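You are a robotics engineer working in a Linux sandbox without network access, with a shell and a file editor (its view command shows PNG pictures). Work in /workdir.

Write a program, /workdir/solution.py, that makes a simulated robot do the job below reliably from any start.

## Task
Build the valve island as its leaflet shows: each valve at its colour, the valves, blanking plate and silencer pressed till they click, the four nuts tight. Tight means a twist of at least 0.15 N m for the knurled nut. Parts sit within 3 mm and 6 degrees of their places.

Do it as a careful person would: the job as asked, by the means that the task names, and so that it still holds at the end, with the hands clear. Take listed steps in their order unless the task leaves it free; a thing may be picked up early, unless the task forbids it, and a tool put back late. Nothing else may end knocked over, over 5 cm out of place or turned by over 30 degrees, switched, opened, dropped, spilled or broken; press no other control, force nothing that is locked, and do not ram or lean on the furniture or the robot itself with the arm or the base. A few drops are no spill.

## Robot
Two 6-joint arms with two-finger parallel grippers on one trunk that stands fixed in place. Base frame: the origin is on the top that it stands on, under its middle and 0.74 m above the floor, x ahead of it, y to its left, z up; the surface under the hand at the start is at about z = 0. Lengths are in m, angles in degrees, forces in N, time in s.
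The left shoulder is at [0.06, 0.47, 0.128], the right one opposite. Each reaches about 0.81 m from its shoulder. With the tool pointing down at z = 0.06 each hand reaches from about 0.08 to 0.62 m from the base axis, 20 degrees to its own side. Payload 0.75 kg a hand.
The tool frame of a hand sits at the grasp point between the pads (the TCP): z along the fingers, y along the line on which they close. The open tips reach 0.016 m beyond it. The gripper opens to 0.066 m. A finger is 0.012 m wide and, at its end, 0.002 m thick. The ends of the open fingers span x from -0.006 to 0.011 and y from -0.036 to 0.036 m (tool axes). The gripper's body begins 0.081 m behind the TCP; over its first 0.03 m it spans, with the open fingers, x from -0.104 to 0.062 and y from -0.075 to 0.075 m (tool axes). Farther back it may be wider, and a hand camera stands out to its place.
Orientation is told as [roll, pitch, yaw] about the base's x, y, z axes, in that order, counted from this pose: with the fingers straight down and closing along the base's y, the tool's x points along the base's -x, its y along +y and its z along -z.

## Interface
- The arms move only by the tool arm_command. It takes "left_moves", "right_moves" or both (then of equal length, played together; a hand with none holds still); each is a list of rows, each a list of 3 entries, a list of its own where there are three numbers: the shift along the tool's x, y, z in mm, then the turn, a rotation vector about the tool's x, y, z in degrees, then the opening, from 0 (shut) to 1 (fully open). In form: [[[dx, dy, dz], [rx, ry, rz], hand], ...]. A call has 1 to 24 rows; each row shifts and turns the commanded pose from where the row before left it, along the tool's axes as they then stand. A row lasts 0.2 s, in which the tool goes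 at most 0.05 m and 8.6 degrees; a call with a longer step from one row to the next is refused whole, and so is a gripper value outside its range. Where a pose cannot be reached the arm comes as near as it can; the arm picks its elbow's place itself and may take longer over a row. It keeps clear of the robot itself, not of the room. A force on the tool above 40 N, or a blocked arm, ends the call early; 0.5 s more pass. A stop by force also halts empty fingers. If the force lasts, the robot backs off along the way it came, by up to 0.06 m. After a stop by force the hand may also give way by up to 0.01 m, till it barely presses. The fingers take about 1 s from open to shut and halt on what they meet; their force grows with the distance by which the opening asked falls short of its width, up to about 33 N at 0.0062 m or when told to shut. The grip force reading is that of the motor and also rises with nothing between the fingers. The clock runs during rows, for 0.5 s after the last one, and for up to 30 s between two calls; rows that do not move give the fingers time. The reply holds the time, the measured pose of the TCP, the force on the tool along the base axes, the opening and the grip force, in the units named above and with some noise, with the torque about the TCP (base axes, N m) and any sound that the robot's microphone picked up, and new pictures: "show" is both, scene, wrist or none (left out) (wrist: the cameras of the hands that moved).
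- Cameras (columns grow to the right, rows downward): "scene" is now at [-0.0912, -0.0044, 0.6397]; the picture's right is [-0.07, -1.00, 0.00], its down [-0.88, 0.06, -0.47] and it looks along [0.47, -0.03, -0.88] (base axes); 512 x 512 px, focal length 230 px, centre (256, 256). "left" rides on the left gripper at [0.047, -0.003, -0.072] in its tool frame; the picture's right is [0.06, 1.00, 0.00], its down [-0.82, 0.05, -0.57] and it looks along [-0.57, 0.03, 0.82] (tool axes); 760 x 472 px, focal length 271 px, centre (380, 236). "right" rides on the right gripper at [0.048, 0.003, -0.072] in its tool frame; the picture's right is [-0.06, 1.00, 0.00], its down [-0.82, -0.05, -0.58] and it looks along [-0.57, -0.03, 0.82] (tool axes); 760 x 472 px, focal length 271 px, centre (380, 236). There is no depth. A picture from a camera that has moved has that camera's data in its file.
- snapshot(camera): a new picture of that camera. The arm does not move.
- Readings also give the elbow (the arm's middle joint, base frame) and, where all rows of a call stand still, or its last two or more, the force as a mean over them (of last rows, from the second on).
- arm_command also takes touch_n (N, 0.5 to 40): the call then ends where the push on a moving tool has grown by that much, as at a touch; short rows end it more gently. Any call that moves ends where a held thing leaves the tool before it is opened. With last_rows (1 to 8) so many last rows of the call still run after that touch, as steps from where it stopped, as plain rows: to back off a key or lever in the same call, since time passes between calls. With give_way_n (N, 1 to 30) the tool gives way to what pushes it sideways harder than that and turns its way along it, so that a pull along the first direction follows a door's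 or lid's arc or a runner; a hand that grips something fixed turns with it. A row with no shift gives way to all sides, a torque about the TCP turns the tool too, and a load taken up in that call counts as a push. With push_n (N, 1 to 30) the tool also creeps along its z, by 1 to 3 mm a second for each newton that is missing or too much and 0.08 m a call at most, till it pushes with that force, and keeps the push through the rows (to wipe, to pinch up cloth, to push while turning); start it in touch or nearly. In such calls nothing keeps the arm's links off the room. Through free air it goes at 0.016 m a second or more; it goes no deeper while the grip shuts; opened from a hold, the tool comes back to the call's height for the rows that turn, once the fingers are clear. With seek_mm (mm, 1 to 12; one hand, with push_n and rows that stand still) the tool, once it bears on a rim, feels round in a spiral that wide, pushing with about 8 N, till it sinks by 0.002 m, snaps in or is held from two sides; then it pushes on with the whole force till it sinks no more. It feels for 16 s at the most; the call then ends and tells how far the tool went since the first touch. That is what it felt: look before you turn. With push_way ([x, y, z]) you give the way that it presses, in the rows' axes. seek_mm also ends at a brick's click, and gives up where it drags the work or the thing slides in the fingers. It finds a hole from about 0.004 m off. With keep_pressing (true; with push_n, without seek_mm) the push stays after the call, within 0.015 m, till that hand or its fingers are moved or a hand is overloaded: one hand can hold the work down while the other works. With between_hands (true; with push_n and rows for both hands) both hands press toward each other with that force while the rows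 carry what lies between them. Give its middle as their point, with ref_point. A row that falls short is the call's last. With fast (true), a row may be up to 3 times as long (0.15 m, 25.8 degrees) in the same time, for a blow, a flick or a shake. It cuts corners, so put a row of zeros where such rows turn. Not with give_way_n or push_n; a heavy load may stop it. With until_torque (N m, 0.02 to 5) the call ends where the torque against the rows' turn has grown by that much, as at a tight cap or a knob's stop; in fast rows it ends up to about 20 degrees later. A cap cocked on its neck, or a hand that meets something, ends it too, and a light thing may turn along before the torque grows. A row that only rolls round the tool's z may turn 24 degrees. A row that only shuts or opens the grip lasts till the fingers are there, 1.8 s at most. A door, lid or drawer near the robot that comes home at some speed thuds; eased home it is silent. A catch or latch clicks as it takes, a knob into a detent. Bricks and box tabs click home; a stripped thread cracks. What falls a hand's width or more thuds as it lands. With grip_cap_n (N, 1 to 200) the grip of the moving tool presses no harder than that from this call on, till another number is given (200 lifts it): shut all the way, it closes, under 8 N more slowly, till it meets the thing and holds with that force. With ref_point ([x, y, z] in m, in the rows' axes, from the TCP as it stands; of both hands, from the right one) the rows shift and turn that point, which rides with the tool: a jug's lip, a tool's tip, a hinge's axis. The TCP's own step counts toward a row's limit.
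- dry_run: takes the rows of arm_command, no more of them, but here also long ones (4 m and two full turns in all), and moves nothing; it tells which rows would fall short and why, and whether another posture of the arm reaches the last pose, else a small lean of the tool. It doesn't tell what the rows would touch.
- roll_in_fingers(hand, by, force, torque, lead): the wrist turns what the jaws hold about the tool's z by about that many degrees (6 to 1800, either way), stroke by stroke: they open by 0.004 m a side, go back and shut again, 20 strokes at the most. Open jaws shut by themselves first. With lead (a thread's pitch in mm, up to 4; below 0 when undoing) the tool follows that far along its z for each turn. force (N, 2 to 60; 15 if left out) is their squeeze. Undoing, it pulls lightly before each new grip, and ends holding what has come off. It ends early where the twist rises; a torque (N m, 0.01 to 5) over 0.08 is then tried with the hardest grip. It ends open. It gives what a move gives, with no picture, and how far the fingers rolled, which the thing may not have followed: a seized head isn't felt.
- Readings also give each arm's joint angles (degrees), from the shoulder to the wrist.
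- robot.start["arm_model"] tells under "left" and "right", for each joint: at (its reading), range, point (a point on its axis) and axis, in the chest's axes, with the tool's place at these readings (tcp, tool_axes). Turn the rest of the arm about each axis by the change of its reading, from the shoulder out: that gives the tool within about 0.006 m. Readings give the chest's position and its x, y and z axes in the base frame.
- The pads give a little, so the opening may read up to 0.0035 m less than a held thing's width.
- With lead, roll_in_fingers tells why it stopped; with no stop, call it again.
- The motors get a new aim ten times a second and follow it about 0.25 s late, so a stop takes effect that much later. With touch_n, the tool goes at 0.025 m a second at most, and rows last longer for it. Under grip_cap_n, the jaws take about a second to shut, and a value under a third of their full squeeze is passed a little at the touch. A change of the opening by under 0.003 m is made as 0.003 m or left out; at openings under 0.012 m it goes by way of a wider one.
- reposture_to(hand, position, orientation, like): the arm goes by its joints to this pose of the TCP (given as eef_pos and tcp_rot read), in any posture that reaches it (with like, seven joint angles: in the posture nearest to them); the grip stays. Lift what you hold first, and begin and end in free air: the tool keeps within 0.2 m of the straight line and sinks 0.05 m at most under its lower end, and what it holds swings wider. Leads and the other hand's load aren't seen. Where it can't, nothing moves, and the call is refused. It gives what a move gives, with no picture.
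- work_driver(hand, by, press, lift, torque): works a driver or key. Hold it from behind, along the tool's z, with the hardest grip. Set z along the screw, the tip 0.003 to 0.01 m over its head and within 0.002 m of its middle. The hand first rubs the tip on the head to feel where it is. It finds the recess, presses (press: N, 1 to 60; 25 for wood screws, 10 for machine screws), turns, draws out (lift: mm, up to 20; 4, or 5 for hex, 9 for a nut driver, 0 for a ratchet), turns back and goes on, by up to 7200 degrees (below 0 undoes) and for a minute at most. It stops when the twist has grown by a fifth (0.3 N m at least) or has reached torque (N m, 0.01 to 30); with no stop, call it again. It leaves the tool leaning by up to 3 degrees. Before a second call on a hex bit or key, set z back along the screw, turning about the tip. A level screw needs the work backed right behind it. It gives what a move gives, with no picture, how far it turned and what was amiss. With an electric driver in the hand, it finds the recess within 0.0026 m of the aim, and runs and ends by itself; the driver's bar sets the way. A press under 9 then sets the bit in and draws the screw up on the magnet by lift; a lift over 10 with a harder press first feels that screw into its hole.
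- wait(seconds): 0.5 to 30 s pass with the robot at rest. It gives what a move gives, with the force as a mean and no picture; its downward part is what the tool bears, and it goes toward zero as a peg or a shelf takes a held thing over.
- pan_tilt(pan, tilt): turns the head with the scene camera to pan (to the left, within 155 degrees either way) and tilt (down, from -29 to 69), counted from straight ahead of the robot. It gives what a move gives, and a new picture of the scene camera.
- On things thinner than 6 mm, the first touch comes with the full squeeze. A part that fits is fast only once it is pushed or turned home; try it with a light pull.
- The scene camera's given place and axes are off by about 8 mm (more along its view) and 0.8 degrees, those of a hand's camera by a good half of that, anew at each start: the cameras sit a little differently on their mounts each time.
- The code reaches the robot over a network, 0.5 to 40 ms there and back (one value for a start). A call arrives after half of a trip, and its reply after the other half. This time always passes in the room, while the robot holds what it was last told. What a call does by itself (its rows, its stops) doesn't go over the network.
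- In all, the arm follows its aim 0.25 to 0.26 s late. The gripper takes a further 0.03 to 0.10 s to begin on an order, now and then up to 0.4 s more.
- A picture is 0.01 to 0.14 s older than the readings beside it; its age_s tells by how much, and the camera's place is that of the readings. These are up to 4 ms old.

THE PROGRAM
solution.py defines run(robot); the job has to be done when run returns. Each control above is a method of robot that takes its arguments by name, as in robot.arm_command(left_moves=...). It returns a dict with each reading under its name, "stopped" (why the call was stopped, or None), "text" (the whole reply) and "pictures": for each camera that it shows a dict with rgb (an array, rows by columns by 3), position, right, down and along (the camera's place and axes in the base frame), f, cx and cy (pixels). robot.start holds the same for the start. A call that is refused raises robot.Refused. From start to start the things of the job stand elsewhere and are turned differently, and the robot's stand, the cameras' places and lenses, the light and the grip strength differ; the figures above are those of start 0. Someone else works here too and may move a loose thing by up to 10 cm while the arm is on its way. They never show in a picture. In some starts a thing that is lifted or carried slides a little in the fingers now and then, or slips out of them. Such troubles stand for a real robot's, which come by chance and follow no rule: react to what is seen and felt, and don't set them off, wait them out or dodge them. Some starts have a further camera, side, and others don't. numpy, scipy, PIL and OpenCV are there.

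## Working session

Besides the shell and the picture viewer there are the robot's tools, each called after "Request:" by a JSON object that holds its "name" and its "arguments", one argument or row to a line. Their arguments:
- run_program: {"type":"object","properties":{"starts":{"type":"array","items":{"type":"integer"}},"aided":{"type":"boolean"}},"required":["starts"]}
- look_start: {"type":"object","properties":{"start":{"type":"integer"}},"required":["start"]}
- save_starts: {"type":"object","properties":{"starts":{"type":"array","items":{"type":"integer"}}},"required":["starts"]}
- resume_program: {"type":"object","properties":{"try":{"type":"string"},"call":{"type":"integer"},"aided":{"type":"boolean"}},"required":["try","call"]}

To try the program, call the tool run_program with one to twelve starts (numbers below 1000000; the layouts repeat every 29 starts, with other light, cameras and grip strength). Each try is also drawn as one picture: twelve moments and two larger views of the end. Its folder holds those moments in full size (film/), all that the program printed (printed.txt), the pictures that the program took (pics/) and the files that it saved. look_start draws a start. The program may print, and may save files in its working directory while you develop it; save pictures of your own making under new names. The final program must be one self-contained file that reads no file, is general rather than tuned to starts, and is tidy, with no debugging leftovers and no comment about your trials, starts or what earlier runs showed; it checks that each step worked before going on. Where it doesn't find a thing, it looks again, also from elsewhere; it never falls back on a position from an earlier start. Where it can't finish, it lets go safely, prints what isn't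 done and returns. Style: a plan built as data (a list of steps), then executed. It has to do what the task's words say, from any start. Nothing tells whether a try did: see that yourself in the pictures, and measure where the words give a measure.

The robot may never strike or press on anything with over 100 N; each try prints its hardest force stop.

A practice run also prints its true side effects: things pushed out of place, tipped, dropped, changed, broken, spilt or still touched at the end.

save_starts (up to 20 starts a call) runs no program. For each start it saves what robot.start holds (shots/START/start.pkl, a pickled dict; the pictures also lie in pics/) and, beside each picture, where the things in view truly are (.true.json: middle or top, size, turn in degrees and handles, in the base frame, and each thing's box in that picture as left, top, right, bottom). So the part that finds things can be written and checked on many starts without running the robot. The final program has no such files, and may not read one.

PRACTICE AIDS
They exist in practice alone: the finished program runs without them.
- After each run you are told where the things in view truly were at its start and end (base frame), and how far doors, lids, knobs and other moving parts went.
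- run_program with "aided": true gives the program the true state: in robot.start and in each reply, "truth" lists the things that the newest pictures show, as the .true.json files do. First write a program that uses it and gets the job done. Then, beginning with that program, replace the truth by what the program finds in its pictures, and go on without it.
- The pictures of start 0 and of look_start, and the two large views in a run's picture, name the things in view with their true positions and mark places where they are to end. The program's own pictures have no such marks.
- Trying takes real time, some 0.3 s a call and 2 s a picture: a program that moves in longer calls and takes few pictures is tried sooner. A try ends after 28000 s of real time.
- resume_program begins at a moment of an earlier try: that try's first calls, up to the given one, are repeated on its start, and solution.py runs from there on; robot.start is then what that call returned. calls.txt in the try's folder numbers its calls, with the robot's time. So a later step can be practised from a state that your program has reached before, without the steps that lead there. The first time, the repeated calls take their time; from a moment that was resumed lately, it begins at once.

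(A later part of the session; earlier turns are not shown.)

```bash
cd /workdir && cat src/d_arm.py src/e_room.py
```

```text
# ---------------------------------------------------------------- one arm

FULL_GAP = 66.0
NEAR_ENOUGH = np.radians([0.03, 0.1, 0.07, 0.1, 0.1, 0.15])  # a joint isn't moved for less
RUN_UP = np.radians([0.15, 0.3, 0.3, 0.3, 0.3, 0.3])  # after so much, a joint's friction has settled
STIFFNESS = np.array([75, 240, 260, 60, 110, 15])  # in N m per radian


class Trouble(Exception):
    """A step went otherwise than meant; it is looked at again and repeated."""


def lag(joints, way):
    """How far weight and friction keep each joint from its aim after a move that way (1, -1, or 0 for midway)."""
    out = norm(chain(pose(), joints)[2][:2]) / 100 - 4
    middle, play = np.array([[0, -0.87 - 0.29 * out, -0.43, 0, 0, 0], [0.09, 0.64 + 0.15 * out, 0.36, 0.15, 0.14, 0.1]])
    return np.radians(middle + way * play)


class Arm:
    """Speaks in true poses: the readings are corrected by the joints' offsets and the camera's true mount."""

    def __init__(self, robot, side):
        self.robot, self.side = robot, side
        self.shoulder, self.offsets, self.opening = SHOULDER[side], np.zeros(6), FULL_GAP
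        self.clicks, self.failures, self.trim = 0, [], np.zeros(6)
        self.note(robot.start)
        self.aim = self.read
        self.told_mount = inverse(self.tool) @ told_camera(robot.start["pictures"][side])
        self.mount = self.told_mount
        self.relax()

    def note(self, reply):
        def reading(name):
            return np.array(reply[f"{self.side}_{name}"], float)

        axes = Rotation.from_euler("xyz", reading("tcp_rot"), degrees=True).as_matrix() @ FINGERS_DOWN
        coarse = np.radians(np.delete(reading("joint angles"), 2)) * JOINT_SIGNS[self.side]
        fine = backward(SHOULDER[self.side], pose(reading("eef_pos") * 1000, axes))
        self.read = fine if np.abs(fine - coarse).max() < 0.1 else coarse
        self.gap, self.twist = float(reading("finger_gap")) * 1000, -reading("moment") @ axes[:, 2]
        self.clicks += "snap" in reply["text"]
        self.force = reading("ft_force")
        hear(reply, self)
        return reply

    @property
    def joints(self):
        return self.read + self.offsets

    @property
    def tool(self):
        return forward(self.shoulder, self.joints)

    def reach(self, tool):
        """The true joint angles for a pose of the tool, or None if the arm can't take it."""
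        joints = backward(self.shoulder, tool)
        return joints if slack(joints) > 0 else None

    def raised(self, joints, height):
        """These joint angles with the tool higher: straight up if it can be, else by the shoulder alone."""
        tool = forward(self.shoulder, joints)
        lifted = self.reach(pose(Z * height) @ tool)
        tipped = joints - np.eye(6)[1] * height / max(norm((tool - self.shoulder)[:3, 3]), 250)
        return tipped if lifted is None or np.abs(lifted - joints).max() > 1 else lifted

    def backed_off(self, tool, ways):
        """The first pose, so far back along the fingers and so far up from this one, that is in reach; else the last."""
        poses = [pose(Z * rise) @ tool @ pose(-Z * back) for back, rise in ways]
        return next((each for each in poses if self.reach(each) is not None), poses[-1])

    def command(self, aim):
        """Aims the motors at these readings, which lie close to the present ones."""
        tool = forward(SHOULDER[self.side], aim)
        turns = Rotation.from_matrix(tool[:3, :3] @ FINGERS_DOWN).as_euler("xyz", degrees=True)
        like = np.insert(np.degrees(aim) * JOINT_SIGNS[self.side], 2, 0)
        try:
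            self.note(self.robot.reposture_to(hand=self.side, position=(tool[:3, 3] / 1000).tolist(),
                                              orientation=turns.tolist(), like=like.tolist()))
        except self.robot.Refused as refusal:
            log("refused", refusal)
            self.send([self.row(each) for each in steps(self.aim, aim, 10)][:24])
        self.aim = aim

    def relax(self):
        """Stays where it is and stops pressing."""
        self.way = np.zeros(6)
        self.command(self.read + lag(self.read, 0))

    def send(self, rows, **options):
        return self.note(self.robot.arm_command(**{f"{self.side}_moves": rows}, **options))

    def row(self, aim):
        """The row that takes the commanded pose on to these joint readings."""
        step = as_six(inverse(forward(self.shoulder, self.aim)) @ forward(self.shoulder, aim))
        self.aim = aim
        return [step[:3].tolist(), np.degrees(step[3:]).tolist(), self.opening / FULL_GAP]

    def drive(self, aims, stride, pause=1):
        """Takes the motors' aim through these readings, a stride a row; tells why it was stopped, if it was."""
        rows = [self.row(each) for aim in aims for each in steps(self.aim, aim, stride)]
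        rows += [self.row(self.aim)] * pause
        for first in range(0, len(rows), 24):
            stopped = self.send(rows[first:first + 24])["stopped"]
            if stopped:
                self.aim = self.read
                self.relax()
                return stopped
        return None

    def aims_along(self, path):
        """The aims that take the joints through these true angles."""
        for last, joints in zip([self.joints, *path], path):
            moves = np.abs(joints - last) > NEAR_ENOUGH
            self.way = np.where(moves, np.sign(joints - last), self.way)
            yield np.where(moves, joints, last) - self.offsets + lag(joints, self.way)

    def follow(self, path, stride=30.0):
        """Goes through true joint angles."""
        self.trim = np.zeros(6)
        stopped = self.drive(self.aims_along(path), stride)
        if stopped:
            raise Trouble(f"the {self.side} arm was {stopped}")
        self.check_arrival(forward(self.shoulder, path[-1]), 15)

    def check_arrival(self, goal, within):
        if norm((self.tool - goal)[:3, 3]) > within:
            log("      short", (self.tool - goal)[:3, 3], goal[:3, 3])
            self.failures.append(goal)
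            raise Trouble(f"the {self.side} arm didn't get where it was sent")

    def joints_for(self, tool):
        joints = backward(self.shoulder, tool)
        if slack(joints) < -0.9:
            self.failures.append(tool)
            raise Trouble(f"the {self.side} arm is at the end of its reach")
        return joints

    def glide(self, goal):
        """Goes straight to a pose of the tool."""
        start = self.tool
        six = as_six(inverse(start) @ goal)
        count = max(1, math.ceil(norm(six[:3]) / 15), math.ceil(norm(six[3:]) / 0.1))
        path = [self.reach(start @ as_pose(six * index / count)) for index in range(1, count)]
        self.follow([joints for joints in path if joints is not None] + [self.joints_for(goal)], stride=12)

    def rise(self, height):
        """Goes up by that much, or as far as it gets."""
        self.drive(self.aims_along([self.raised(self.joints, height * share) for share in (0.25, 0.5, 0.75, 1)]), 12)

    def downward(self, tool):
        """The way that each joint turns as the tool goes down from this pose."""
        return np.where(backward(self.shoulder, pose(-Z * 5) @ tool) > backward(self.shoulder, tool), 1, -1)

    def alight(self, goal, within=0.4):
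        """Comes down exactly to a pose of the tool. With the same run-up each time, friction is the same each time."""
        joints, self.way = self.joints_for(goal), self.downward(goal)
        above = joints - self.way * np.maximum(self.way * (joints - self.raised(joints, 10)), RUN_UP)
        for _ in range(4):
            self.command(above - self.offsets + lag(joints, -self.way) + self.trim)
            self.command(joints - self.offsets + lag(joints, self.way) + self.trim)
            log("      miss", (self.tool - goal)[:3, 3], np.degrees(self.joints - joints))
            self.trim = np.clip(self.trim + 0.8 * (joints - self.joints), -0.012, 0.012)
            if norm((self.tool - goal)[:3, 3] * [1, 1, 0.4]) < within:
                break
        self.check_arrival(goal, 4)

    def lower(self, most):
        """Goes straight down by that much, or till the tool bears on something with a few newtons."""
        start, way = self.tool, self.downward(self.tool)
        lead = self.aim - self.joints + lag(self.joints, way) - lag(self.joints, self.way)
        for depth in np.linspace(0, most, math.ceil(most / 7) + 1)[1:]:
            joints = self.reach(pose(-Z * depth) @ start)
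            if joints is None or self.drive([joints + lead], 3, pause=0) or (self.tool - start)[2, 3] + depth > 5:
                break
            log("      sank", round(depth, 1), (self.tool - start)[:3, 3])
        log("      lowered", (self.tool - start)[:3, 3])
        self.relax()

    def press(self, force):
        """Presses straight down with that force for a moment, by aiming the soft joints beyond where they stand."""
        sinking = [self.tool[2, 3] - forward(self.shoulder, self.joints + each)[2, 3] for each in 1e-3 * np.eye(6)]
        torques = force * np.array(sinking)
        self.drive([self.read + torques / STIFFNESS + lag(self.read, np.sign(torques))], 14, pause=3)
        log("      pressed", force, self.force, self.clicks, self.tool[:3, 3])
        self.relax()

    def grip(self, opening):
        self.opening = min(opening, FULL_GAP)
        self.send([self.row(self.aim)] * 3)

    @property
    def wrist(self):
        return math.degrees(self.joints[5])

    def roll(self, degrees, pause=0, **options):
        """Turns the last joint alone, then stands still for some rows; tells why it was stopped, if it was."""
        count = max(1, math.ceil(abs(degrees) / 23))
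        self.aim = self.aim + np.eye(6)[5] * math.radians(degrees)
        turning = [[0, 0, 0], [0, 0, degrees / count], self.opening / FULL_GAP]
        stopped = self.send([turning] * count + [self.row(self.aim)] * pause, **options)["stopped"]
        if stopped:
            self.aim = self.read
            self.relax()
        return stopped

    def photograph(self):
        return self.robot.snapshot(camera=self.side)["pictures"][self.side]

    def view(self):
        return View(self.photograph(), self.tool @ self.mount, Body(fingers_shape(self.gap), self.tool))


def steps(start, end, stride):
    """Joint angles from after the start to the end, at most a stride and 6 degrees of the tool apart."""
    tools = [forward(pose(), start + (end - start) * share) for share in np.linspace(0, 1, 9)]
    moves = np.array([as_six(inverse(a) @ b) for a, b in zip(tools, tools[1:])])
    count = max(1, math.ceil(8 * max(norm(moves[:, :3]).max() / stride, norm(moves[:, 3:]).max() / math.radians(6))))
    return [start + (end - start) * (index + 1) / count for index in range(count)]


Sighting = namedtuple("Sighting", "arm read seen sharpness")


def calibrate(arms, sightings, manifold):
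    """Sets the arms' offsets, mounts and shoulders so that all sightings of the manifold agree on where it stands.

    Gives that pose, and how badly each sighting misses it, in units of its own uncertainty.
    """
    top = pose(Z * TOP)
    carry = np.eye(6)
    carry[:3, 3:] = TOP * np.cross(Z, np.eye(3))
    floor = np.diag(np.r_[0.2, 0.2, 0.3, np.radians([1.0, 0.25, 0.1])] ** 2)
    scatters = [carry @ np.linalg.inv(s.sharpness + 1e-4 * np.eye(6)) @ carry.T + floor for s in sightings]
    weights = [np.linalg.cholesky(np.linalg.inv(scatter)).T for scatter in scatters]
    spread = np.r_[np.radians([1.5, 0.12, 0.4, 4, 1.5, 2.5]), 3, 3, 4, np.radians([0.5] * 3), 1.5, 3, 0.3, 0.007, 0.007]

    def adopt(values):
        for arm, own in zip(arms, values[3:].reshape(-1, len(spread)) * spread):
            arm.offsets, arm.mount = own[:6], arm.told_mount @ as_pose(own[6:12])
            arm.shoulder = SHOULDER[arm.side] @ as_pose(np.r_[own[12:], 0])
        return manifold @ as_pose([values[0], values[1], 0, 0, 0, values[2] / 100])

    def misses(values):
        where = adopt(values) @ top
        cameras = [forward(s.arm.shoulder, s.read + s.arm.offsets) @ s.arm.mount for s in sightings]
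        return np.concatenate([w @ as_six(inverse(camera @ s.seen @ top) @ where)
                               for w, camera, s in zip(weights, cameras, sightings)] + [values[3:], values[:3] / 50])

    result = least_squares(misses, np.zeros(3 + len(spread) * len(arms)), loss="soft_l1", f_scale=2, max_nfev=30)
    return adopt(result.x), norm(result.fun[:6 * len(sightings)].reshape(-1, 6))


# ---------------------------------------------------------------- keeping clear of things

FIXTURES = Shape([box((-125, 10), (-28, 28), (0, 1500), "black"), rod(-20, 0, 50, (0, 25), "grey"),
                  *(box((-150, 160), (y - 100, y + 100), (0, 60), "black") for y in (-470, 470)),
                  *(rod(60, y, 75, (0, 170), "black") for y in (-470, 470)),
                  box((630, 800), (-800, 800), (0, 90), "grey"), box((730, 800), (-800, 800), (0, 800), "white")])
CRUISE = 90  # longer moves keep above this height, which no loose thing reaches


@functools.cache
def hand_balls(gap):
    """Rows of x, y, z and radius in the tool's frame that cover the hand."""
    rows = [(x, y, -100, 22) for x in (-15, 15) for y in (-56, -28, 0, 28, 56)]
    rows += [(x, y, -83, 12) for x in (-24, 0, 24) for y in range(-64, 65, 16) if abs(x) + abs(y) > 40]
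    rows += [(47, 0, -80, 18), (-80, 0, -108, 30), (-50, 0, -110, 20)]
    rows += [(0, 0, z, 48) for z in (-145, -180, -215)]
    for s in (-1, 1):
        rows += [(x, s * (gap / 2 + 14), z, 16) for x in (-15, 15) for z in (-50, -70)]
        for z in (15.5, 9, 1, -8, -18, -28, -38):
            up = (15.7 - z) / 55
            rows += [(x, s * (gap / 2 + y), z, 0) for x in np.linspace(-3 - 17.5 * up, 7.5 + 11.5 * up, 3)
                     for y in (4 * up, 2 + 19 * up)]
    return np.array(rows)


def arm_balls(arm, joints, gap, held=None):
    """The same in the base frame, with the forearm and with a body that rides in the tool's frame."""
    tool, elbow, wrist = chain(arm.shoulder, joints)
    own = hand_balls(round(gap))
    if held:
        own = np.vstack([own, np.c_[apply(held.pose, held.shape.corners), np.zeros(len(held.shape.corners))]])
    forearm = np.c_[np.linspace(elbow, wrist, 6), np.full(6, 42)]
    return np.vstack([np.c_[apply(tool, own[:, :3]), own[:, 3]], forearm])


def clearance(balls, bodies, table=0.0):
    """The least distance from the balls to the bodies and to the table, which counts as that much lower."""
    centres, radii = balls[:, :3], balls[:, 3]
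    least = (centres[:, 2] - radii).min() + table
    for shape, where in bodies:
        local = (centres - where[:3, 3]) @ where[:3, :3]
        near = norm(np.maximum(np.abs(local - shape.middle) - shape.size / 2, 0)) - radii < least
        if near.any():
            least = min(least, (shape.clearance(local[near]) - radii[near]).min())
    return least


def route(arm, goal, bodies, held=None, margin=20.0):
    """Joint angles to pass through on the way to the goal, the way as low and short as is clear; else None."""
    def room(path):
        return clearance(np.vstack([arm_balls(arm, joints, arm.opening, held) for joints in path]), bodies)

    def leg_is_clear(a, b):
        path = steps(a, b, 12.0)
        ends = min(room([a]), room([b]))
        return room(path) >= min(margin, 0.8 * ends, ends - 1)

    def drawn_in(joints, height):
        out = rotation(Z * joints[0])
        inner = backward(arm.shoulder, arm.shoulder @ pose(out @ [280, 0, height - 128], out @ FINGERS_DOWN))
        return np.r_[inner[:5], joints[5]]

    start = arm.joints
    far = norm((arm.tool - forward(arm.shoulder, goal))[:2, 3]) > 70
    lifts = [max(far * CRUISE - clearance(arm_balls(arm, end, arm.opening, held), []), 0) for end in (start, goal)]
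    ways = [[arm.raised(end, lift + more) for end, lift in zip((start, goal), lifts) if lift + more]
            for more in (0, 40, 80, 130)]
    ways += [[arm.raised(start, height), drawn_in(start, level), drawn_in(goal, level), arm.raised(goal, height)]
             for level in (200, 290) for height in (50, 0, 110)]
    for way in ways:
        path = [start, *way, goal]
        if all(room([joints]) >= min(margin, room([start]), room([goal])) for joints in way) \
                and all(leg_is_clear(a, b) for a, b in zip(path, path[1:])):
            return path[1:]
    return None


def tool_axes(yaw, lean=0.0, toward=0.0):
    """Fingers down and turned by yaw, then leant so that they point toward that heading."""
    return (turn(Z, toward) @ turn(Y, -lean) @ turn(Z, yaw - toward))[:3, :3] @ FINGERS_DOWN


def viewing(point, axes, distance):
    """The pose of the tool whose camera sees the point from that far, ahead of the fingers."""
    return pose(point - axes @ (np.array([47, 0, -72]) + distance * unit(np.array([-0.2, 0, 1]))), axes)
```

```bash
cd /workdir && cat src/f_cell.py src/g_grips.py
```

```text
# ---------------------------------------------------------------- the cell: what is where

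class Thing:
    """A loose part. Its quality tells how well its edges fitted the last near picture; 0 before there was one."""

    def __init__(self, kind, where, quality=0.0):
        self.kind, self.pose, self.quality, self.visits = kind, where, quality, 0

    @property
    def middle(self):
        return apply(self.pose, SHAPES[self.kind].middle)

    @property
    def body(self):
        return Body(SHAPES[self.kind], self.pose)

    @property
    def lies_oddly(self):
        usual = [abs(up[2]) for up in UPS[self.kind][0]] == [0]
        return abs(self.pose[2, 2]) > 0.5 if usual else all(angle(self.pose[2, :3], up) > 30 for up in UPS[self.kind][0])

    @property
    def flip(self):
        """The move in its own frame that turns it upside down on the spot."""
        return pose(Z * SHAPES[self.kind].size[2]) @ turn(Y, 180)

    def overlaps(self, other):
        return min(clearance(np.array([[*a.middle, 0]]), [b.body], np.inf) for a, b in ((self, other), (other, self))) < 4

    def has_room(self, bodies):
        """Whether it could lie like this beside the bodies and the robot's feet."""
        corners = apply(self.pose, SHAPES[self.kind].corners)
        return (clearance(np.c_[corners, np.zeros(len(corners))], bodies, np.inf) > -7
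                and all(norm(self.middle[:2] - foot) > radius for foot, radius in FEET))

    def lookalikes(self):
        """Things that take up nearly the same room."""
        if self.kind in VALVES:
            return [Thing(kind, self.pose) for kind in VALVES if kind != self.kind]
        turns = {"coil": [turn(Z, 90), turn(Z, 180), turn(Z, 270), self.flip],
                 "blanking plate": [turn(Z, 180), self.flip]}.get(self.kind, [])
        things = [Thing(self.kind, self.pose @ each) for each in turns]
        return [thing for thing in things if apply(thing.pose, thing.body.shape.corners)[:, 2].min() > -4]


def level(where):
    """The pose flat on the table that is nearest to this one."""
    return pose(where[:3, 3] * [1, 1, 0]) @ turn(Z, heading(where[:3, 0]))


class Cell:
    """The two arms, and what is known of the things on the table."""

    def __init__(self, robot):
        self.robot = robot
        self.arms = [Arm(robot, side) for side in SHOULDER]
        self.manifold = pose([270, -40, 0])
        self.leaflet = pose([400, -50, 0]) @ turn(Z, -90)
        self.mounted, self.loose, self.looks = [], [], []
        self.upset = set()  # the kinds of which one may have come to lie in an unusual way
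        self.held, self.last_place = None, self.manifold[:3, 3]
        self.head_error = np.eye(4)

    @property
    def island(self):
        return Body(island_shape(tuple(self.mounted)), self.manifold)

    def island_without(self, step):
        return Body(island_shape(tuple(other for other in self.mounted if other != step)), self.manifold)

    def surroundings(self):
        return [Body(FIXTURES, np.eye(4)), Body(SHAPES["leaflet"], self.leaflet)]

    def bodies(self, but=None):
        return [*self.surroundings(), self.island] + [t.body for t in self.loose if t is not but]

    def go(self, arm, joints, margin=20.0):
        """Moves through free air, with the other arm parked."""
        for other in self.arms:
            if other is not arm:
                self.park(other)
        self.travel(arm, joints, margin)

    def travel(self, arm, joints, margin=20.0):
        path = route(arm, joints, self.bodies(), self.held and self.held.body, margin)
        if path is None:
            arm.failures.append(forward(arm.shoulder, joints))
            raise Trouble(f"the {arm.side} arm has no clear way")
        arm.follow(path)

    def park(self, arm):
        home = arm.reach(arm.shoulder @ pose([230, 0, 140], FINGERS_DOWN))
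        if np.abs(arm.joints - home).max() > 0.15:
            self.travel(arm, home)

    def overview(self):
        """A picture of the head's camera with both arms out of the way."""
        for arm in self.arms:
            self.park(arm)
        picture = self.robot.snapshot(camera="scene")["pictures"]["scene"]
        return View(picture, self.head_error @ told_camera(picture))

    def find_manifold(self, view):
        """Tries where it was, then the likeliest other places, till its edges fit."""
        shape, ruled_out, rough, finds = self.island.shape, self.surroundings()[:1], self.manifold, []
        anyhow = [pose([270, -40, 0]) @ turn(Z, yaw) for yaw in range(0, 360, 10)]
        for count in range(4):
            if count:
                rough = search(view, shape, anyhow, 280, ruled_out, cells=40)[0][1]
                ruled_out.append(Body(shape, rough))
            poses = [rough @ turn(Z, yaw + flip) for yaw in (-5, 0, 5) for flip in (0, 180)]
            likeness, where = search(view, shape, poses, 25, cells=100)[0]
            seen = fit(view, Body(shape, where), [8, 8, 0.1, 0.1, 0.1, 3], (3, 2, 2))
            log("   manifold", round(likeness, 2), round(seen.quality, 2), seen.pose[:2, 3].round())
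            finds.append((likeness + seen.quality, seen.pose))
            if likeness + seen.quality > 1.55:
                break
        score, where = max(finds, key=lambda find: find[0])
        if score < 1.35:
            raise Trouble("the manifold is not in sight")
        self.manifold = level(where)

    def find_leaflet(self, view):
        poses = [pose([430, -60, 0]) @ turn(Z, yaw) for yaw in range(-120, -59, 3)]
        self.leaflet = search(view, SHAPES["leaflet's foot"], poses, 190, [self.island], cells=70, rim=6)[0][1]

    def sight_manifold(self, view, yaws, radius):
        """The manifold as it seems to stand in a picture whose camera's pose is only roughly known."""
        shape = self.island.shape
        fits = []
        for _, where in search(view, shape, [self.manifold @ turn(Z, yaw) for yaw in yaws], radius, cells=80)[:3]:
            fits.append(fit(view, Body(shape, where), [15, 15, 15, 5, 5, 5], (14, 10, 7, 5, 3, 2)))
            if fits[-1].quality > 0.8:
                break
        return max(fits, key=lambda result: result.quality)

    def gauge_postures(self, arm, count):
        """Postures as unlike each other as can be, from which the arm's camera sees the manifold."""
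        random, bodies, postures = np.random.default_rng(1), self.bodies(), []
        for _ in range(1500):
            point = apply(self.manifold, [random.uniform(-110, 110), 0, TOP])
            axes = tool_axes(random.uniform(0, 360), random.uniform(0, 35), random.uniform(0, 360))
            tool = viewing(point, axes, random.uniform(205, 260))
            joints = arm.reach(tool)
            if joints is not None and tool[2, 3] > 140 and clearance(arm_balls(arm, joints, FULL_GAP), bodies) > 55:
                postures.append(joints)
            if len(postures) == 120:
                break
        chosen = sorted(postures, key=lambda joints: norm(joints - arm.joints))[:1]
        while postures and len(chosen) < count:
            chosen.append(max(postures, key=lambda q: norm((q - np.array(chosen)) * [1, 1, 1, 1.5, 1.5, 0.5]).min()))
        return chosen[:1] + sorted(chosen[1:], key=lambda joints: joints[5])

    def measure_arms(self):
        """Finds each arm's joint offsets and camera mount from pictures of the manifold."""
        sightings = []
        for arm in self.arms:
            own = []
            for joints in self.gauge_postures(arm, 10):
                try:
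                    self.go(arm, joints, 45)
                except Trouble:
                    continue
                view = arm.view()
                yaws = [yaw + flip for yaw in range(-12, 13, 4) for flip in (0, 180)[:1 if own or sightings else 2]]
                seen = self.sight_manifold(view, yaws if len(own) < 2 else (-3, 0, 3), 55)
                log("gauge", arm.side, np.degrees(joints).round(), round(seen.quality, 2), seen.count)
                if seen.quality > 0.75 and seen.count > 100:
                    if angle(seen.pose[:3, 0], self.manifold[:3, 0]) > 90:
                        self.manifold = self.manifold @ turn(Z, 180)
                    own.append(Sighting(arm, arm.read, inverse(view.camera) @ seen.pose, seen.sharpness))
                    self.manifold, _ = calibrate(self.arms, sightings + own, self.manifold)
            if len(own) < 6:
                raise Trouble(f"the {arm.side} camera saw too little of the manifold")
            sightings += own
        self.manifold, misses = calibrate(self.arms, sightings, self.manifold)
        log("misses", misses.round(1), [(np.degrees(a.offsets).round(2), a.mount[:3, 3].round(1)) for a in self.arms])
        if np.percentile(misses, 80) > 6:
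            raise Trouble("the pictures of the manifold don't agree")

    def correct_head(self, view):
        """Corrects the pose of the head's camera by the manifold, whose place the arms have measured."""
        shape = self.island.shape
        rough = search(view, shape, [self.manifold @ turn(Z, yaw) for yaw in (-2, 0, 2)], 40, cells=100)[0][1]
        seen = fit(view, Body(shape, rough), [8, 8, 8, 0.1, 0.1, 3], (3, 2, 2))
        if seen.quality > 0.6:
            shift = self.manifold @ inverse(seen.pose)
            self.head_error, view.camera = shift @ self.head_error, shift @ view.camera

    def survey(self, view):
        """Takes stock of the loose things anew from a picture of the head's camera; hidden ones may still be there."""
        hidden = [Thing(t.kind, t.pose) for t in self.loose if visibility(view, t.body, [self.island]) < 0.7]
        self.loose = []
        self.discover(view, 1100, self.spot)
        self.loose += [thing for thing in hidden if not any(thing.overlaps(other) for other in self.loose)]

    def discover(self, view, reach, examine):
        """Adds the things that the picture shows and that aren't known yet."""
        tried = []
        for _ in range(3):
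            places = [p for p in patches(view, self.bodies(), reach) if all(norm(p - t) > 15 for t in tried)]
            for place in places:
                tried.append(place)
                if clearance(np.array([[*place[:2], 10, 0]]), [t.body for t in self.loose]) > 2:
                    examine(view, place)
            if not places:
                break

    def spot(self, view, place):
        """Adds the thing at that place in a far picture."""
        others = self.bodies()
        for upset in [(), self.upset][:1 + bool(self.upset)]:
            match = recognise(view, place, others, upset)[0]
            thing = Thing(match.kind, match.pose)
            if match.likeness > 0.68 and visibility(view, thing.body, others) > 0.6 and thing.has_room(self.surroundings()):
                return self.loose.append(thing)

    def identify(self, view, place, guesses=()):
        """Adds the thing at that place in a near picture, if the picture looks down on it steeply enough."""
        def weigh(thing):
            self.sharpen(view, thing, 10 if thing in guesses else 4)
            gain = evidence(view, thing.body, others)
            sure = thing.quality > 0.48 and gain.mean() > 0.1 and thing.has_room([*self.surroundings(), self.island])
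            return sure, math.log(max(gain.sum(), 1)) + thing.quality - 0.2 * thing.lies_oddly

        if not view.looks_down_on(place):
            return
        others = self.bodies()
        things = [Thing(match.kind, match.pose) for match in recognise(view, place, others, self.upset)]
        weights = {thing: weigh(thing) for thing in [*things, *guesses] if visibility(view, thing.body, others) > 0.6}
        if weights:
            weights.update({thing: weigh(thing) for thing in max(weights, key=weights.get).lookalikes()})
            thing = max(weights, key=weights.get)
            log("   identify", place.round(), thing.kind, thing.middle.round(), np.round(weights[thing], 2), round(thing.quality, 2))
            if weights[thing][0]:
                self.loose = [other for other in self.loose if other.quality or not other.overlaps(thing)] + [thing]

    def sharpen(self, view, thing, radius):
        """Fits the edges of a loose thing, within that radius of where it is thought to be, to a near picture."""
        others = self.bodies(but=thing)
        turns = [0] if len(equivalents(thing.kind, thing.pose)) > 1 else range(-9, 10, 3)
        edges = visible_edges(view, thing.body, others)
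        where = sweep(view, thing.pose, edges, pose(thing.middle), lattice(radius, 1, X, Y), Z, turns)
        seen = fit(view, Body(thing.body.shape, where), [2, 2, 0.5, 0.5, 0.5, 4], (5, 3, 2), others)
        thing.quality = seen.quality
        if seen.quality > 0.4:
            thing.pose = seen.pose
            if (thing.kind == "nut" and "nut" in self.upset and abs(seen.pose[2, 2]) > 0.9 and view.looks_down_on(thing.middle)
                    and norm(view.eye - thing.middle) < 255 and shows_collar(view, seen.pose) != thing.lies_oddly):
                thing.pose = seen.pose @ thing.flip

    def notice(self, view, point, radius=95):
        """Brings up to date what is known of the loose things round a point, from a hand's picture."""
        for thing in sorted(self.loose, key=lambda t: norm(t.middle - point)):
            if norm(thing.middle - point) < radius and visibility(view, thing.body, self.bodies(but=thing)) > 0.8:
                before = thing.quality
                if before:
                    self.sharpen(view, thing, 6)
                if thing.quality < max(0.5, before - 0.2):
                    thing.quality = 0
                    if view.looks_down_on(thing.middle * [1, 1, 0]):
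                        self.loose.remove(thing)
                        self.identify(view, thing.middle * [1, 1, 0], [thing])
        self.discover(view, 330, self.identify)

    def inspect(self, point, arms):
        """Looks at what lies on the table round a point, if one of the arms can."""
        point = point * [1, 1, 0]
        arm = self.look_from_above(point, arms) or self.look_from_above(point, self.arms)
        if arm:
            self.notice(arm.view(), point)

    def look_from_above(self, point, arms):
        """Takes the camera of one of these arms as steeply over a point as can be, to a new side each time.

        Gives that arm, or None if there is no room.
        """
        bodies, choices = self.bodies(), []
        for arm, yaw, lean, distance in itertools.product(arms, range(0, 360, 30), (0, 15, 30, 45, 55), (205, 245)):
            tool = viewing(point, tool_axes(yaw, lean, heading(point - arm.shoulder[:3, 3])), distance)
            joints, eye = arm.reach(tool), (tool @ arm.mount)[:3, 3]
            if joints is not None:
                stale = sum(norm(eye - earlier) < 45 and norm(point - aim) < 20 for earlier, aim in self.looks)
                cost = angle(eye - point, Z) + distance / 4 + 4 * norm(joints - arm.joints) + 25 * stale
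                choices.append((cost, arm, joints, eye))
        for _, arm, joints, eye in sorted(choices, key=lambda choice: choice[0]):
            if clearance(arm_balls(arm, joints, FULL_GAP), bodies) > 25:
                self.looks.append((eye, point))
                arm.opening = FULL_GAP
                self.go(arm, joints)
                return arm
        return None


# ---------------------------------------------------------------- choosing grips

PAD, TIPS = np.array([0, 0, 11.5]), np.array([2.2, 0, 15.7])  # in the tool's frame: where the fingers hold, and end
TAKING_LEAN, PUTTING_LEAN = 47, 68  # how far the hand may lean to take a thing from the table, and to put it down
# For each kind: where the fingertips may hold it, the direction in which they close, its width there,
# what that hold costs beside the best, and whether it is steady enough for mounting.
HOLDS = {
    **{kind: [((0, 0, 22), X, 30, 0, True), ((0, STEM_Y, 48), Y, 9, 3, False), ((0, 0, 20), Y, 60, 6, False)]
       for kind in VALVES},
    "blanking plate": [((0, 0, 11), X, 30, 0, True), ((0, 0, 10), Z, 20, 3, False), ((0, 0, 10), Y, 60, 6, True)],
    "coil": [((0, 0, 16), X, 28, 0, True), ((0, 6, 15), Y, 40, 3, False), ((0, -8, 14), Z, 28, 4, False)],
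    "silencer": [((0, 0, 36), X, 18, 0, True)],
    "nut": [((0, 0, 9.5), X, 23, 0, True)],
}
Grip = namedtuple("Grip", "number pose width cost steady")  # the pose is the tool's, in the thing's frame
Way = namedtuple("Way", "cost arm grip start stop")  # poses of the thing; no stop where it goes to its seat


@functools.cache
def grips(kind):
    result = []
    for point, closing, width, cost, steady in HOLDS[kind]:
        first = np.roll(closing, 1)
        for y, degrees in itertools.product((closing, -closing), range(0, 360, 15)):
            z = apply(turn(closing, degrees), first)
            axes = np.array([np.cross(y, z), y, z]).T
            tool, balls = pose(point - axes @ PAD, axes), hand_balls(min(width + 10, FULL_GAP))
            if (SHAPES[kind].clearance(apply(tool, balls[:, :3])) - balls[:, 3]).min() > 1:
                result.append(Grip(len(result), tool, width, cost, steady))
    return result


def equivalents(kind, where):
    """The poses that can't be told from this one."""
    if kind not in ROUND:
        return [where]
    if abs(where[2, 2]) > 0.9:
        return [where @ turn(Z, yaw) for yaw in range(0, 360, 20)]
    x = unit(np.cross(Z, where[:3, 2]))
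    return [pose(where[:3, 3], np.array([x, np.cross(where[:3, 2], x), where[:3, 2]]).T)]


def nearest_equivalent(kind, where, like):
    """The pose that can't be told from this one and is turned most nearly as the other is."""
    if kind not in ROUND:
        return where
    return where @ turn(Z, heading(where[:3, :3].T @ like[:3, 0]))


def gap_to_own_foot(arm, tools):
    """How far the hand in these poses is from the room round the arm's foot that the robot keeps it out of."""
    balls = np.array([(0, s * y, z, r) for s in (-1, 1) for y, z, r in ((56, -100, 30), (47, -60, 24), (30, 10, 3))]
                     + [(47, 0, -80, 18), (-80, 0, -108, 30), (0, 0, -145, 48), (0, 0, -215, 48)])
    x, y, z = np.moveaxis(tools[..., :3, :3] @ balls[:, :3].T + tools[..., :3, 3:], -2, 0)
    beside = np.hypot(x - arm.shoulder[0, 3], y - arm.shoulder[1, 3]) - 114
    return (np.hypot(np.maximum(beside, 0), np.maximum(z - 85, 0)) - balls[:, 3]).min(-1)


def strain(arm, tools, lift=25.0, most_lean=PUTTING_LEAN):
    """What it costs the arm to take each of these poses and one a little higher: inf where it can't."""
    lean = np.degrees(np.arccos(np.clip(-tools[..., 2, 2], -1, 1)))
    room = np.minimum(slack(backward(arm.shoulder, tools)), slack(backward(arm.shoulder, pose(Z * lift) @ tools)))
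    usable = (room > 0) & (lean < most_lean) & (np.abs(tools[..., 2, 1]) < 0.25)
    hemmed = (np.maximum(15 - gap_to_own_foot(arm, tools), 0) / 3.5) ** 2
    failed = sum((norm((tools - tool)[..., :3, 3]) < 80) * (norm((tools - tool)[..., :3, :3]).max(-1) < 0.3)
                 for tool in arm.failures)
    cost = (lean / 25) ** 2 + lean / 15 + np.maximum(12 - room, 0) / 4 + hemmed + 8 * failed ** 2
    return np.where(usable, cost, np.inf)


def room_for(arm, tool, opening, bodies):
    """How near the hand comes to anything at this pose and on its last stretch to it."""
    joints = [backward(arm.shoulder, tool @ pose(-Z * back)) for back in (0, 15, 35)]
    balls = [arm_balls(arm, q, opening) for q in joints if not np.isnan(q).any()]
    return clearance(np.vstack(balls), bodies, table=1.0) if balls else -1


def best_opening(arm, tool, width, bodies):
    """The widest opening up to 12 mm a side that keeps clear of the bodies, or None."""
    for spare, needed in ((24, 4), (16, 3), (10, 2), (6, 1.5)):
        opening = min(width + spare, FULL_GAP)
        if room_for(arm, tool, opening, bodies) > needed:
            return opening
    return None


def ways_to_hold(arms, kind, poses, bodies, lift=25.0, lean=TAKING_LEAN):
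    """For each arm and grip that work at one of these poses of a thing: the cost and the cheapest such pose."""
    ways, options = {}, grips(kind)
    tools = np.array(poses)[:, None] @ np.array([grip.pose for grip in options])
    for arm in arms:
        costs = strain(arm, tools, lift, lean)
        for number, grip in enumerate(options):
            for index in np.argsort(costs[:, number])[:8]:
                if np.isinf(costs[index, number]):
                    break
                opening = best_opening(arm, tools[index, number], grip.width, bodies)
                if opening:
                    tight = (min(grip.width + 24, FULL_GAP) - opening) / 12
                    ways[arm, number] = costs[index, number] + grip.cost + tight, poses[index]
                    break
    return ways


def free_spots(kind, bodies):
    """Places in front of the robot where the thing can be put down with room round it."""
    spots = np.array([(x, y, 10.0) for x in range(70, 460, 25) for y in range(-350, 351, 25)])
    distance = np.min([shape.clearance(apply(inverse(where), spots)) for shape, where in bodies], 0)
    need = norm(SHAPES[kind].size[:2]) / 2 + 12
    return spots[distance > need] * [1, 1, 0], np.maximum(need + 30 - distance[distance > need], 0) / 15


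def stopover(kind, starts, ends, up, toward, bodies):
    """The cheapest way to put the thing down with that side up, where one of the ends can take it; else None."""
    options = grips(kind)
    spots, cramped = free_spots(kind, bodies)
    rests = np.array([turn(Z, yaw) @ resting(kind, up) for yaw in range(0, 360, 20)])
    poses = np.array([pose(spot) for spot in spots])[:, None] @ rests
    begin = next(iter(starts.values()))[1][:3, 3]
    detour = (norm(spots - begin) + 0.7 * norm(spots - toward)) / 150 + cramped

    def cheapest(ways, lean):
        keys = [key for key in sorted(ways, key=lambda key: ways[key][0])
                if (rests @ options[key[1]].pose)[:, 2, 2].min() < -math.cos(math.radians(lean))][:24]
        costs = [strain(arm, poses @ options[number].pose, 25, lean) + ways[arm, number][0] for arm, number in keys]
        return keys, np.array(costs).reshape(len(keys), *poses.shape[:2])

    def first_clear(keys, costs, where):
        for index in np.argsort(costs)[:6]:
            arm, number = keys[index]
            opening = min(options[number].width + 16, FULL_GAP)
            if np.isfinite(costs[index]) and room_for(arm, where @ options[number].pose, opening, bodies) > 3:
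                return keys[index]
        return None

    put_keys, put = cheapest(starts, PUTTING_LEAN)
    take_keys, take = cheapest(ends if put_keys else {}, TAKING_LEAN)
    if not put_keys or (ends and not take_keys):
        return None
    total = put.min(0) + (take.min(0) if ends else 0) + detour[:, None]
    for flat in np.argsort(total, None)[:600]:
        i, j = np.unravel_index(flat, total.shape)
        if np.isinf(total[i, j]):
            break
        key = first_clear(put_keys, put[:, i, j], poses[i, j])
        if key and (not ends or first_clear(take_keys, take[:, i, j], poses[i, j])):
            return Way(total[i, j], key[0], options[key[1]], starts[key][1], poses[i, j])
    return None
```

```bash
cd /workdir && cat src/h_work.py src/j_run.py src/z_log.py
```

```text
# ---------------------------------------------------------------- the work

class Fitter(Cell):
    """Fetches the parts, turning them over and passing them on by way of the table where need be."""

    def seats(self, step):
        return equivalents(step.kind, self.manifold @ pose(step.seat))

    def next_move(self, step):
        """The part to take for a step, and the way to move it: to its seat, or else to a better place for that."""
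        kind, options, moves = step.kind, grips(step.kind), []
        ends = ways_to_hold(self.arms, kind, self.seats(step), self.bodies(), step.depth + 12, step.lean)
        ends = {key: way for key, way in ends.items() if options[key[1]].steady}
        if not ends:
            raise Trouble("no hand can reach the seat")
        starts = {thing: ways_to_hold(self.arms, kind, equivalents(kind, thing.pose), self.bodies(but=thing))
                  for thing in self.loose if thing.kind == kind}
        starts = {thing: ways for thing, ways in starts.items() if ways}
        for thing, ways in starts.items():
            moves += [(thing, Way(cost + ends[arm, number][0] - options[number].cost, arm, options[number], where, None))
                      for (arm, number), (cost, where) in ways.items() if (arm, number) in ends]
        toward, (usual, odd) = apply(self.manifold, step.seat), UPS[kind]
        upright = [pose([250, 0, 0]) @ turn(Z, yaw) @ resting(kind, usual[0]) for yaw in range(0, 360, 20)]
        turners = ways_to_hold(self.arms, kind, upright, [], lean=PUTTING_LEAN)
        for ups, takers, bother in ((usual[:1], ends, 3), (usual, turners, 25), (odd, turners, 35), (usual + odd, {}, 60)):
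            if all(way.cost > bother + 9 for _, way in moves):
                for (thing, ways), up in itertools.product(starts.items(), ups):
                    way = stopover(kind, ways, takers, up, toward, self.bodies(but=thing))
                    moves += [(thing, way._replace(cost=way.cost + bother))] if way else []
        return min(moves, key=lambda move: move[1].cost, default=(None, None))

    def fetch(self, step):
        """Gets a part into a hand that can put it on its seat; gives that arm."""
        for _ in range(16):
            if all(thing.kind != step.kind for thing in self.loose):
                self.look_for(step.kind)
            thing, way = self.next_move(step)
            thing = thing or min((each for each in self.loose if each.kind == step.kind), key=lambda each: each.quality)
            if not thing.quality:
                self.inspect(thing.middle, [way.arm] if way else self.arms)
                thing.visits += 1
                self.loose = [each for each in self.loose if each.quality or each.visits < 3]
                continue
            if not way:
                raise Trouble(f"no hand can get at the {step.kind}")
            self.last_place = thing.middle
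            log("move", thing.kind, thing.middle.round(), way.arm.side, round(way.cost, 1), way.grip.width,
                "lean", round(angle(-(way.start @ way.grip.pose)[:3, 2], Z)), None if way.stop is None else way.stop[:3, 3].round())
            thing = self.approach(thing, way)
            if thing and self.take(thing, way):
                if way.stop is None:
                    return way.arm
                self.put_down(way.arm, way.stop)
        raise Trouble("the part doesn't get any nearer")

    def look_for(self, kind):
        """Seeks a missing part with the head's camera, then with the hands' cameras all over the mat."""
        self.survey(self.overview())
        places = [np.array([x, y, 0.0]) for x in range(80, 560, 150) for y in range(-525, 526, 150)]
        places = [p for p in places if clearance(np.array([[*p[:2], 10, 0]]), self.surroundings()) > 0]
        places.sort(key=lambda place: norm(place - self.last_place))
        for place in [thing.middle for thing in self.loose if thing.kind == kind] + places:
            self.inspect(place, [min(self.arms, key=lambda arm: norm(place - arm.shoulder[:3, 3]))])
            if any(thing.kind == kind and thing.quality for thing in self.loose):
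                return
        raise Trouble(f"no {kind} is to be found")

    def hover(self, arm, tool, backs):
        """Goes to a pose behind this one of the tool, as far back as the arm can."""
        for back, rise in backs:
            joints = arm.reach(pose(Z * rise) @ tool @ pose(-Z * back))
            if joints is not None and clearance(arm_balls(arm, joints, arm.opening), self.bodies()) > 4:
                return self.go(arm, joints)
        arm.failures.append(tool)
        raise Trouble("there is no room to come near")

    def approach(self, thing, way):
        """Looks at the part from close by; gives it as now seen, or None if the way no longer suits it."""
        way.arm.opening = FULL_GAP
        self.hover(way.arm, way.start @ way.grip.pose, [(65, 0), (45, 25), (45, 0), (20, 25), (0, 25)])
        self.notice(way.arm.view(), thing.middle)
        for seen in self.loose:
            if seen.kind == thing.kind and seen.quality and norm(seen.middle - thing.middle) < 20:
                seen.pose = nearest_equivalent(seen.kind, seen.pose, way.start)
                tool = seen.pose @ way.grip.pose
                if norm(as_six(inverse(way.start) @ seen.pose)[3:]) < 0.4 and np.isfinite(strain(way.arm, tool, 20, TAKING_LEAN + 5)) \
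                        and best_opening(way.arm, tool, way.grip.width, self.bodies(but=seen)):
                    return seen
        return None

    def take(self, thing, way):
        """Picks the part up, unless a last look shows that it lies otherwise by now; tells whether it did."""
        arm, grip = way.arm, way.grip
        arm.opening = best_opening(arm, thing.pose @ grip.pose, grip.width, self.bodies(but=thing))
        arm.glide(arm.backed_off(thing.pose @ grip.pose, [(22, 0), (12, 12), (0, 18)]))
        before = thing.pose
        self.sharpen(arm.view(), thing, 4)
        log("   near", round(thing.quality, 2), six(before, thing.pose))
        if thing.quality < 0.4 or angle(thing.pose[:3, 2], before[:3, 2]) > 30:
            thing.quality = 0
            arm.rise(40)
            return False
        thing.pose = nearest_equivalent(thing.kind, thing.pose, before)
        tool = thing.pose @ grip.pose
        arm.glide(pose(Z * 4) @ tool)
        arm.alight(tool, 0.9)
        arm.grip(0)
        self.loose.remove(thing)
        self.holder, self.held = arm, Thing(thing.kind, inverse(arm.tool) @ thing.pose)
        self.grip, self.width = grip, grip.width
        self.check_grip()
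        self.learn_held(arm.view())
        arm.rise(25)
        self.check_grip()
        return True

    def check_grip(self):
        if not -4 < self.holder.gap - self.width < 3:
            raise Trouble(f"the fingers don't hold the {self.held.kind} as they should")

    def learn_held(self, view):
        """Measures how the part lies in the fingers while it still rests on the table."""
        tool, held = self.holder.tool, self.held
        shape, where = held.body.shape, tool @ held.pose
        edges, shifts = visible_edges(view, Body(shape, where), []), lattice(5, 0.7, X, Y)
        where = sweep(view, where, edges, pose(apply(tool, PAD)), shifts, Z, [0] if held.kind == "nut" else range(-8, 9, 2))
        seen = fit(view, Body(shape, where), [1.5, 1.5, 0.7, 0.7, 0.7, 2], (5, 3, 2), self.bodies())
        log("   gripped", round(seen.quality, 2), seen.count, six(tool @ held.pose, seen.pose))
        if seen.quality < 0.35:
            raise Trouble(f"the {held.kind} can't be made out in the fingers")
        held.pose, self.traced = inverse(tool) @ seen.pose, trace(view, Body(shape, seen.pose))

    def look_at_held(self, view):
        """Follows the part if it has slid in the fingers."""
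        tool, held = self.holder.tool, self.held
        shape, where = held.body.shape, tool @ held.pose
        seen = fit(view, Body(shape, where), [1, 0.3, 1, 0.5, 1.5, 0.5], (3, 2), axes=tool[:3, :3], traced=self.traced)
        if seen.quality < 0.8:
            where = sweep(view, where, self.traced, tool @ pose(PAD), lattice(10, 1, X, Z), Y, range(-24, 25, 3))
            slid = fit(view, Body(shape, where), [1.5, 0.5, 1.5, 2, 3, 2], (4, 3, 2), axes=tool[:3, :3], traced=self.traced)
            log("   slid?", round(seen.quality, 2), round(slid.quality, 2), six(tool @ held.pose, slid.pose))
            if slid.quality > seen.quality + 0.07:
                seen = slid
        log("   held", round(seen.quality, 2), seen.count, six(tool @ held.pose, seen.pose))
        if seen.quality < 0.45:
            raise Trouble(f"the {held.kind} can't be made out in the fingers")
        held.pose = inverse(tool) @ seen.pose

    def carry(self, where, least):
        """Takes the held part through free air to some way above a pose: at least that far."""
        tool = self.holder.backed_off(where @ inverse(self.held.pose), [(0, least + more) for more in (12, 8, 4, 0)])
        self.go(self.holder, self.holder.joints_for(tool), 15)
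        self.check_grip()

    def put_down(self, arm, where):
        self.carry(where, 8)
        self.look_at_held(arm.view())
        tool = where @ inverse(self.held.pose)
        arm.glide(pose(Z * 6) @ tool)
        arm.lower(11)
        thing = Thing(self.held.kind, pose((arm.tool - tool)[:3, 3] * [1, 1, 0]) @ where, 0.5)
        self.let_go()
        self.loose.append(thing)

    def set_aside(self):
        """Stands the held part on a free place on the table, by feel."""
        arm, held, bodies = self.holder, self.held, self.bodies()

        def lowest():
            return apply(arm.tool @ held.pose, held.body.shape.corners)[:, 2].min()

        if lowest() > 8:
            if clearance(arm_balls(arm, arm.joints, arm.gap, held.body), bodies) < 8:
                arm.rise(45)
            starts = {(arm, self.grip.number): (0, arm.tool @ held.pose)}
            ways = (stopover(held.kind, starts, {}, up, arm.tool[:3, 3], bodies) for ups in UPS[held.kind] for up in ups)
            way = next(filter(None, ways), None)
            if way:
                self.go(arm, arm.joints_for(pose(Z * 20) @ way.stop @ self.grip.pose), 15)
        arm.lower(lowest() + 15)
        self.let_go()

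    def free_hands(self):
        """Puts down what is held, and lifts the hands away from things."""
        for arm in self.arms:
            arm.relax()
        if self.held:
            self.holder.grip(0)
            if self.holder.gap > 3:
                self.set_aside()
        self.held = None
        for arm in self.arms:
            arm.grip(arm.gap + 8)
            if clearance(arm_balls(arm, arm.joints, arm.gap), self.bodies()) < 20:
                arm.rise(50)
            arm.grip(FULL_GAP)

    def let_go(self):
        """Opens the fingers as far as there is room, and draws them back."""
        arm, self.held = self.holder, None
        arm.grip(best_opening(arm, arm.tool, self.width, self.bodies()) or self.width + 6)
        tool = arm.backed_off(arm.tool, [(60, 0), (45, 15), (25, 25), (0, 25)])
        if arm.reach(tool) is None:
            arm.rise(25)
        else:
            arm.glide(tool)


# ---------------------------------------------------------------- the plan

# seat: the part's place on the manifold; depth: how far above it the part begins to engage; rest: how far above it
# the part stops without force; lean: how far the hand may lean there; presses: the forces to try before letting go;
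# finish: what makes the part fast; after: the step that it stands on.
Step = namedtuple("Step", "name kind seat depth rest lean presses finish after")
COLOURS = ("red", "green", "yellow", "blue")
PLAN = [
    *(Step(f"{c} valve", f"{c} valve", (STATIONS[c], -0.5, TOP), PIN_HEIGHT, 2, 31, (20, 30), Builder.click_home, None)
      for c in COLOURS),
    Step("silencer", "silencer", (*PORT[:2], PORT[2] - 14.5), 14, 4, 61, (20,), Builder.click_home, None),
    Step("blanking plate", "blanking plate", (STATIONS["black"], 0, TOP), PIN_HEIGHT, 2, 31, (20, 30), Builder.click_home, None),
    *(Step(f"{c} coil", "coil", (STATIONS[c], STEM_Y, TOP + BODY_TOP), STEM_TOP - BODY_TOP, 0, 31, (), Builder.check_in_place,
           f"{c} valve") for c in COLOURS),
    *(Step(f"{c} nut", "nut", (STATIONS[c], STEM_Y, TOP + BODY_TOP + COIL_HEIGHT), 12, 7.5, 16, (), Builder.screw_tight,
           f"{c} coil") for c in COLOURS),
]

TRIES = 6


def attempt(builder, name, action, restore, kind=None):
    """Repeats the action, restoring order before each new try, till it works; tells whether it did."""
    for count in range(TRIES):
        try:
            if count:
                restore()
            action()
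            return True
        except (Trouble, builder.robot.Refused) as trouble:
            builder.upset.add(kind)
            print(f"{name}: {trouble}")
            log("TROUBLE", name, trouble)
            hook(builder, "trouble")
    return False


def run(robot):
    builder = Builder(robot)
    hook(builder, "begin")
    if attempt(builder, "getting ready", builder.prepare, builder.start_over):
        hook(builder, "ready")
        work(builder)


def work(builder):
    for step in PLAN:
        if step not in builder.done and step.after in [None, *(done.name for done in builder.done)]:
            log("STEP", step.name)
            if attempt(builder, step.name, lambda: builder.mount(step), builder.recover, step.kind):
                builder.done.append(step)
            else:
                attempt(builder, "clearing the hands", builder.recover, builder.free_hands)
            hook(builder, step.name)
    attempt(builder, "clearing the hands", builder.overview, builder.free_hands)
    for step in PLAN:
        if step not in builder.done:
            print("Not done:", step.name)


def log(*values):
    with open("out.txt", "a") as file:
        print(*values, file=file)


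def six(a, b):
    s = as_six(inverse(a) @ b)
    return np.r_[s[:3], np.degrees(s[3:])].round(2)


def say(tag, r, arm=None):
    skip = ('left_', 'right_', 'chest', 'head', 'truth', 'pictures', 'left joints allow', 'right joints allow', 'stops so far')
    keep = [l for l in r['text'].split('\n') if l.strip() and not l.startswith(skip)]
    log(tag, ' | '.join(keep)[:600], '' if arm is None else (arm.tool[:3, 3].round(1).tolist(), r[arm.side + '_ft_force'], round(arm.gap, 1)))


def hear(r, arm):
    if 'heard' in r['text'] or r.get('stopped'):
        say('   !', r, arm)


def hook(builder, name):
    pass
```

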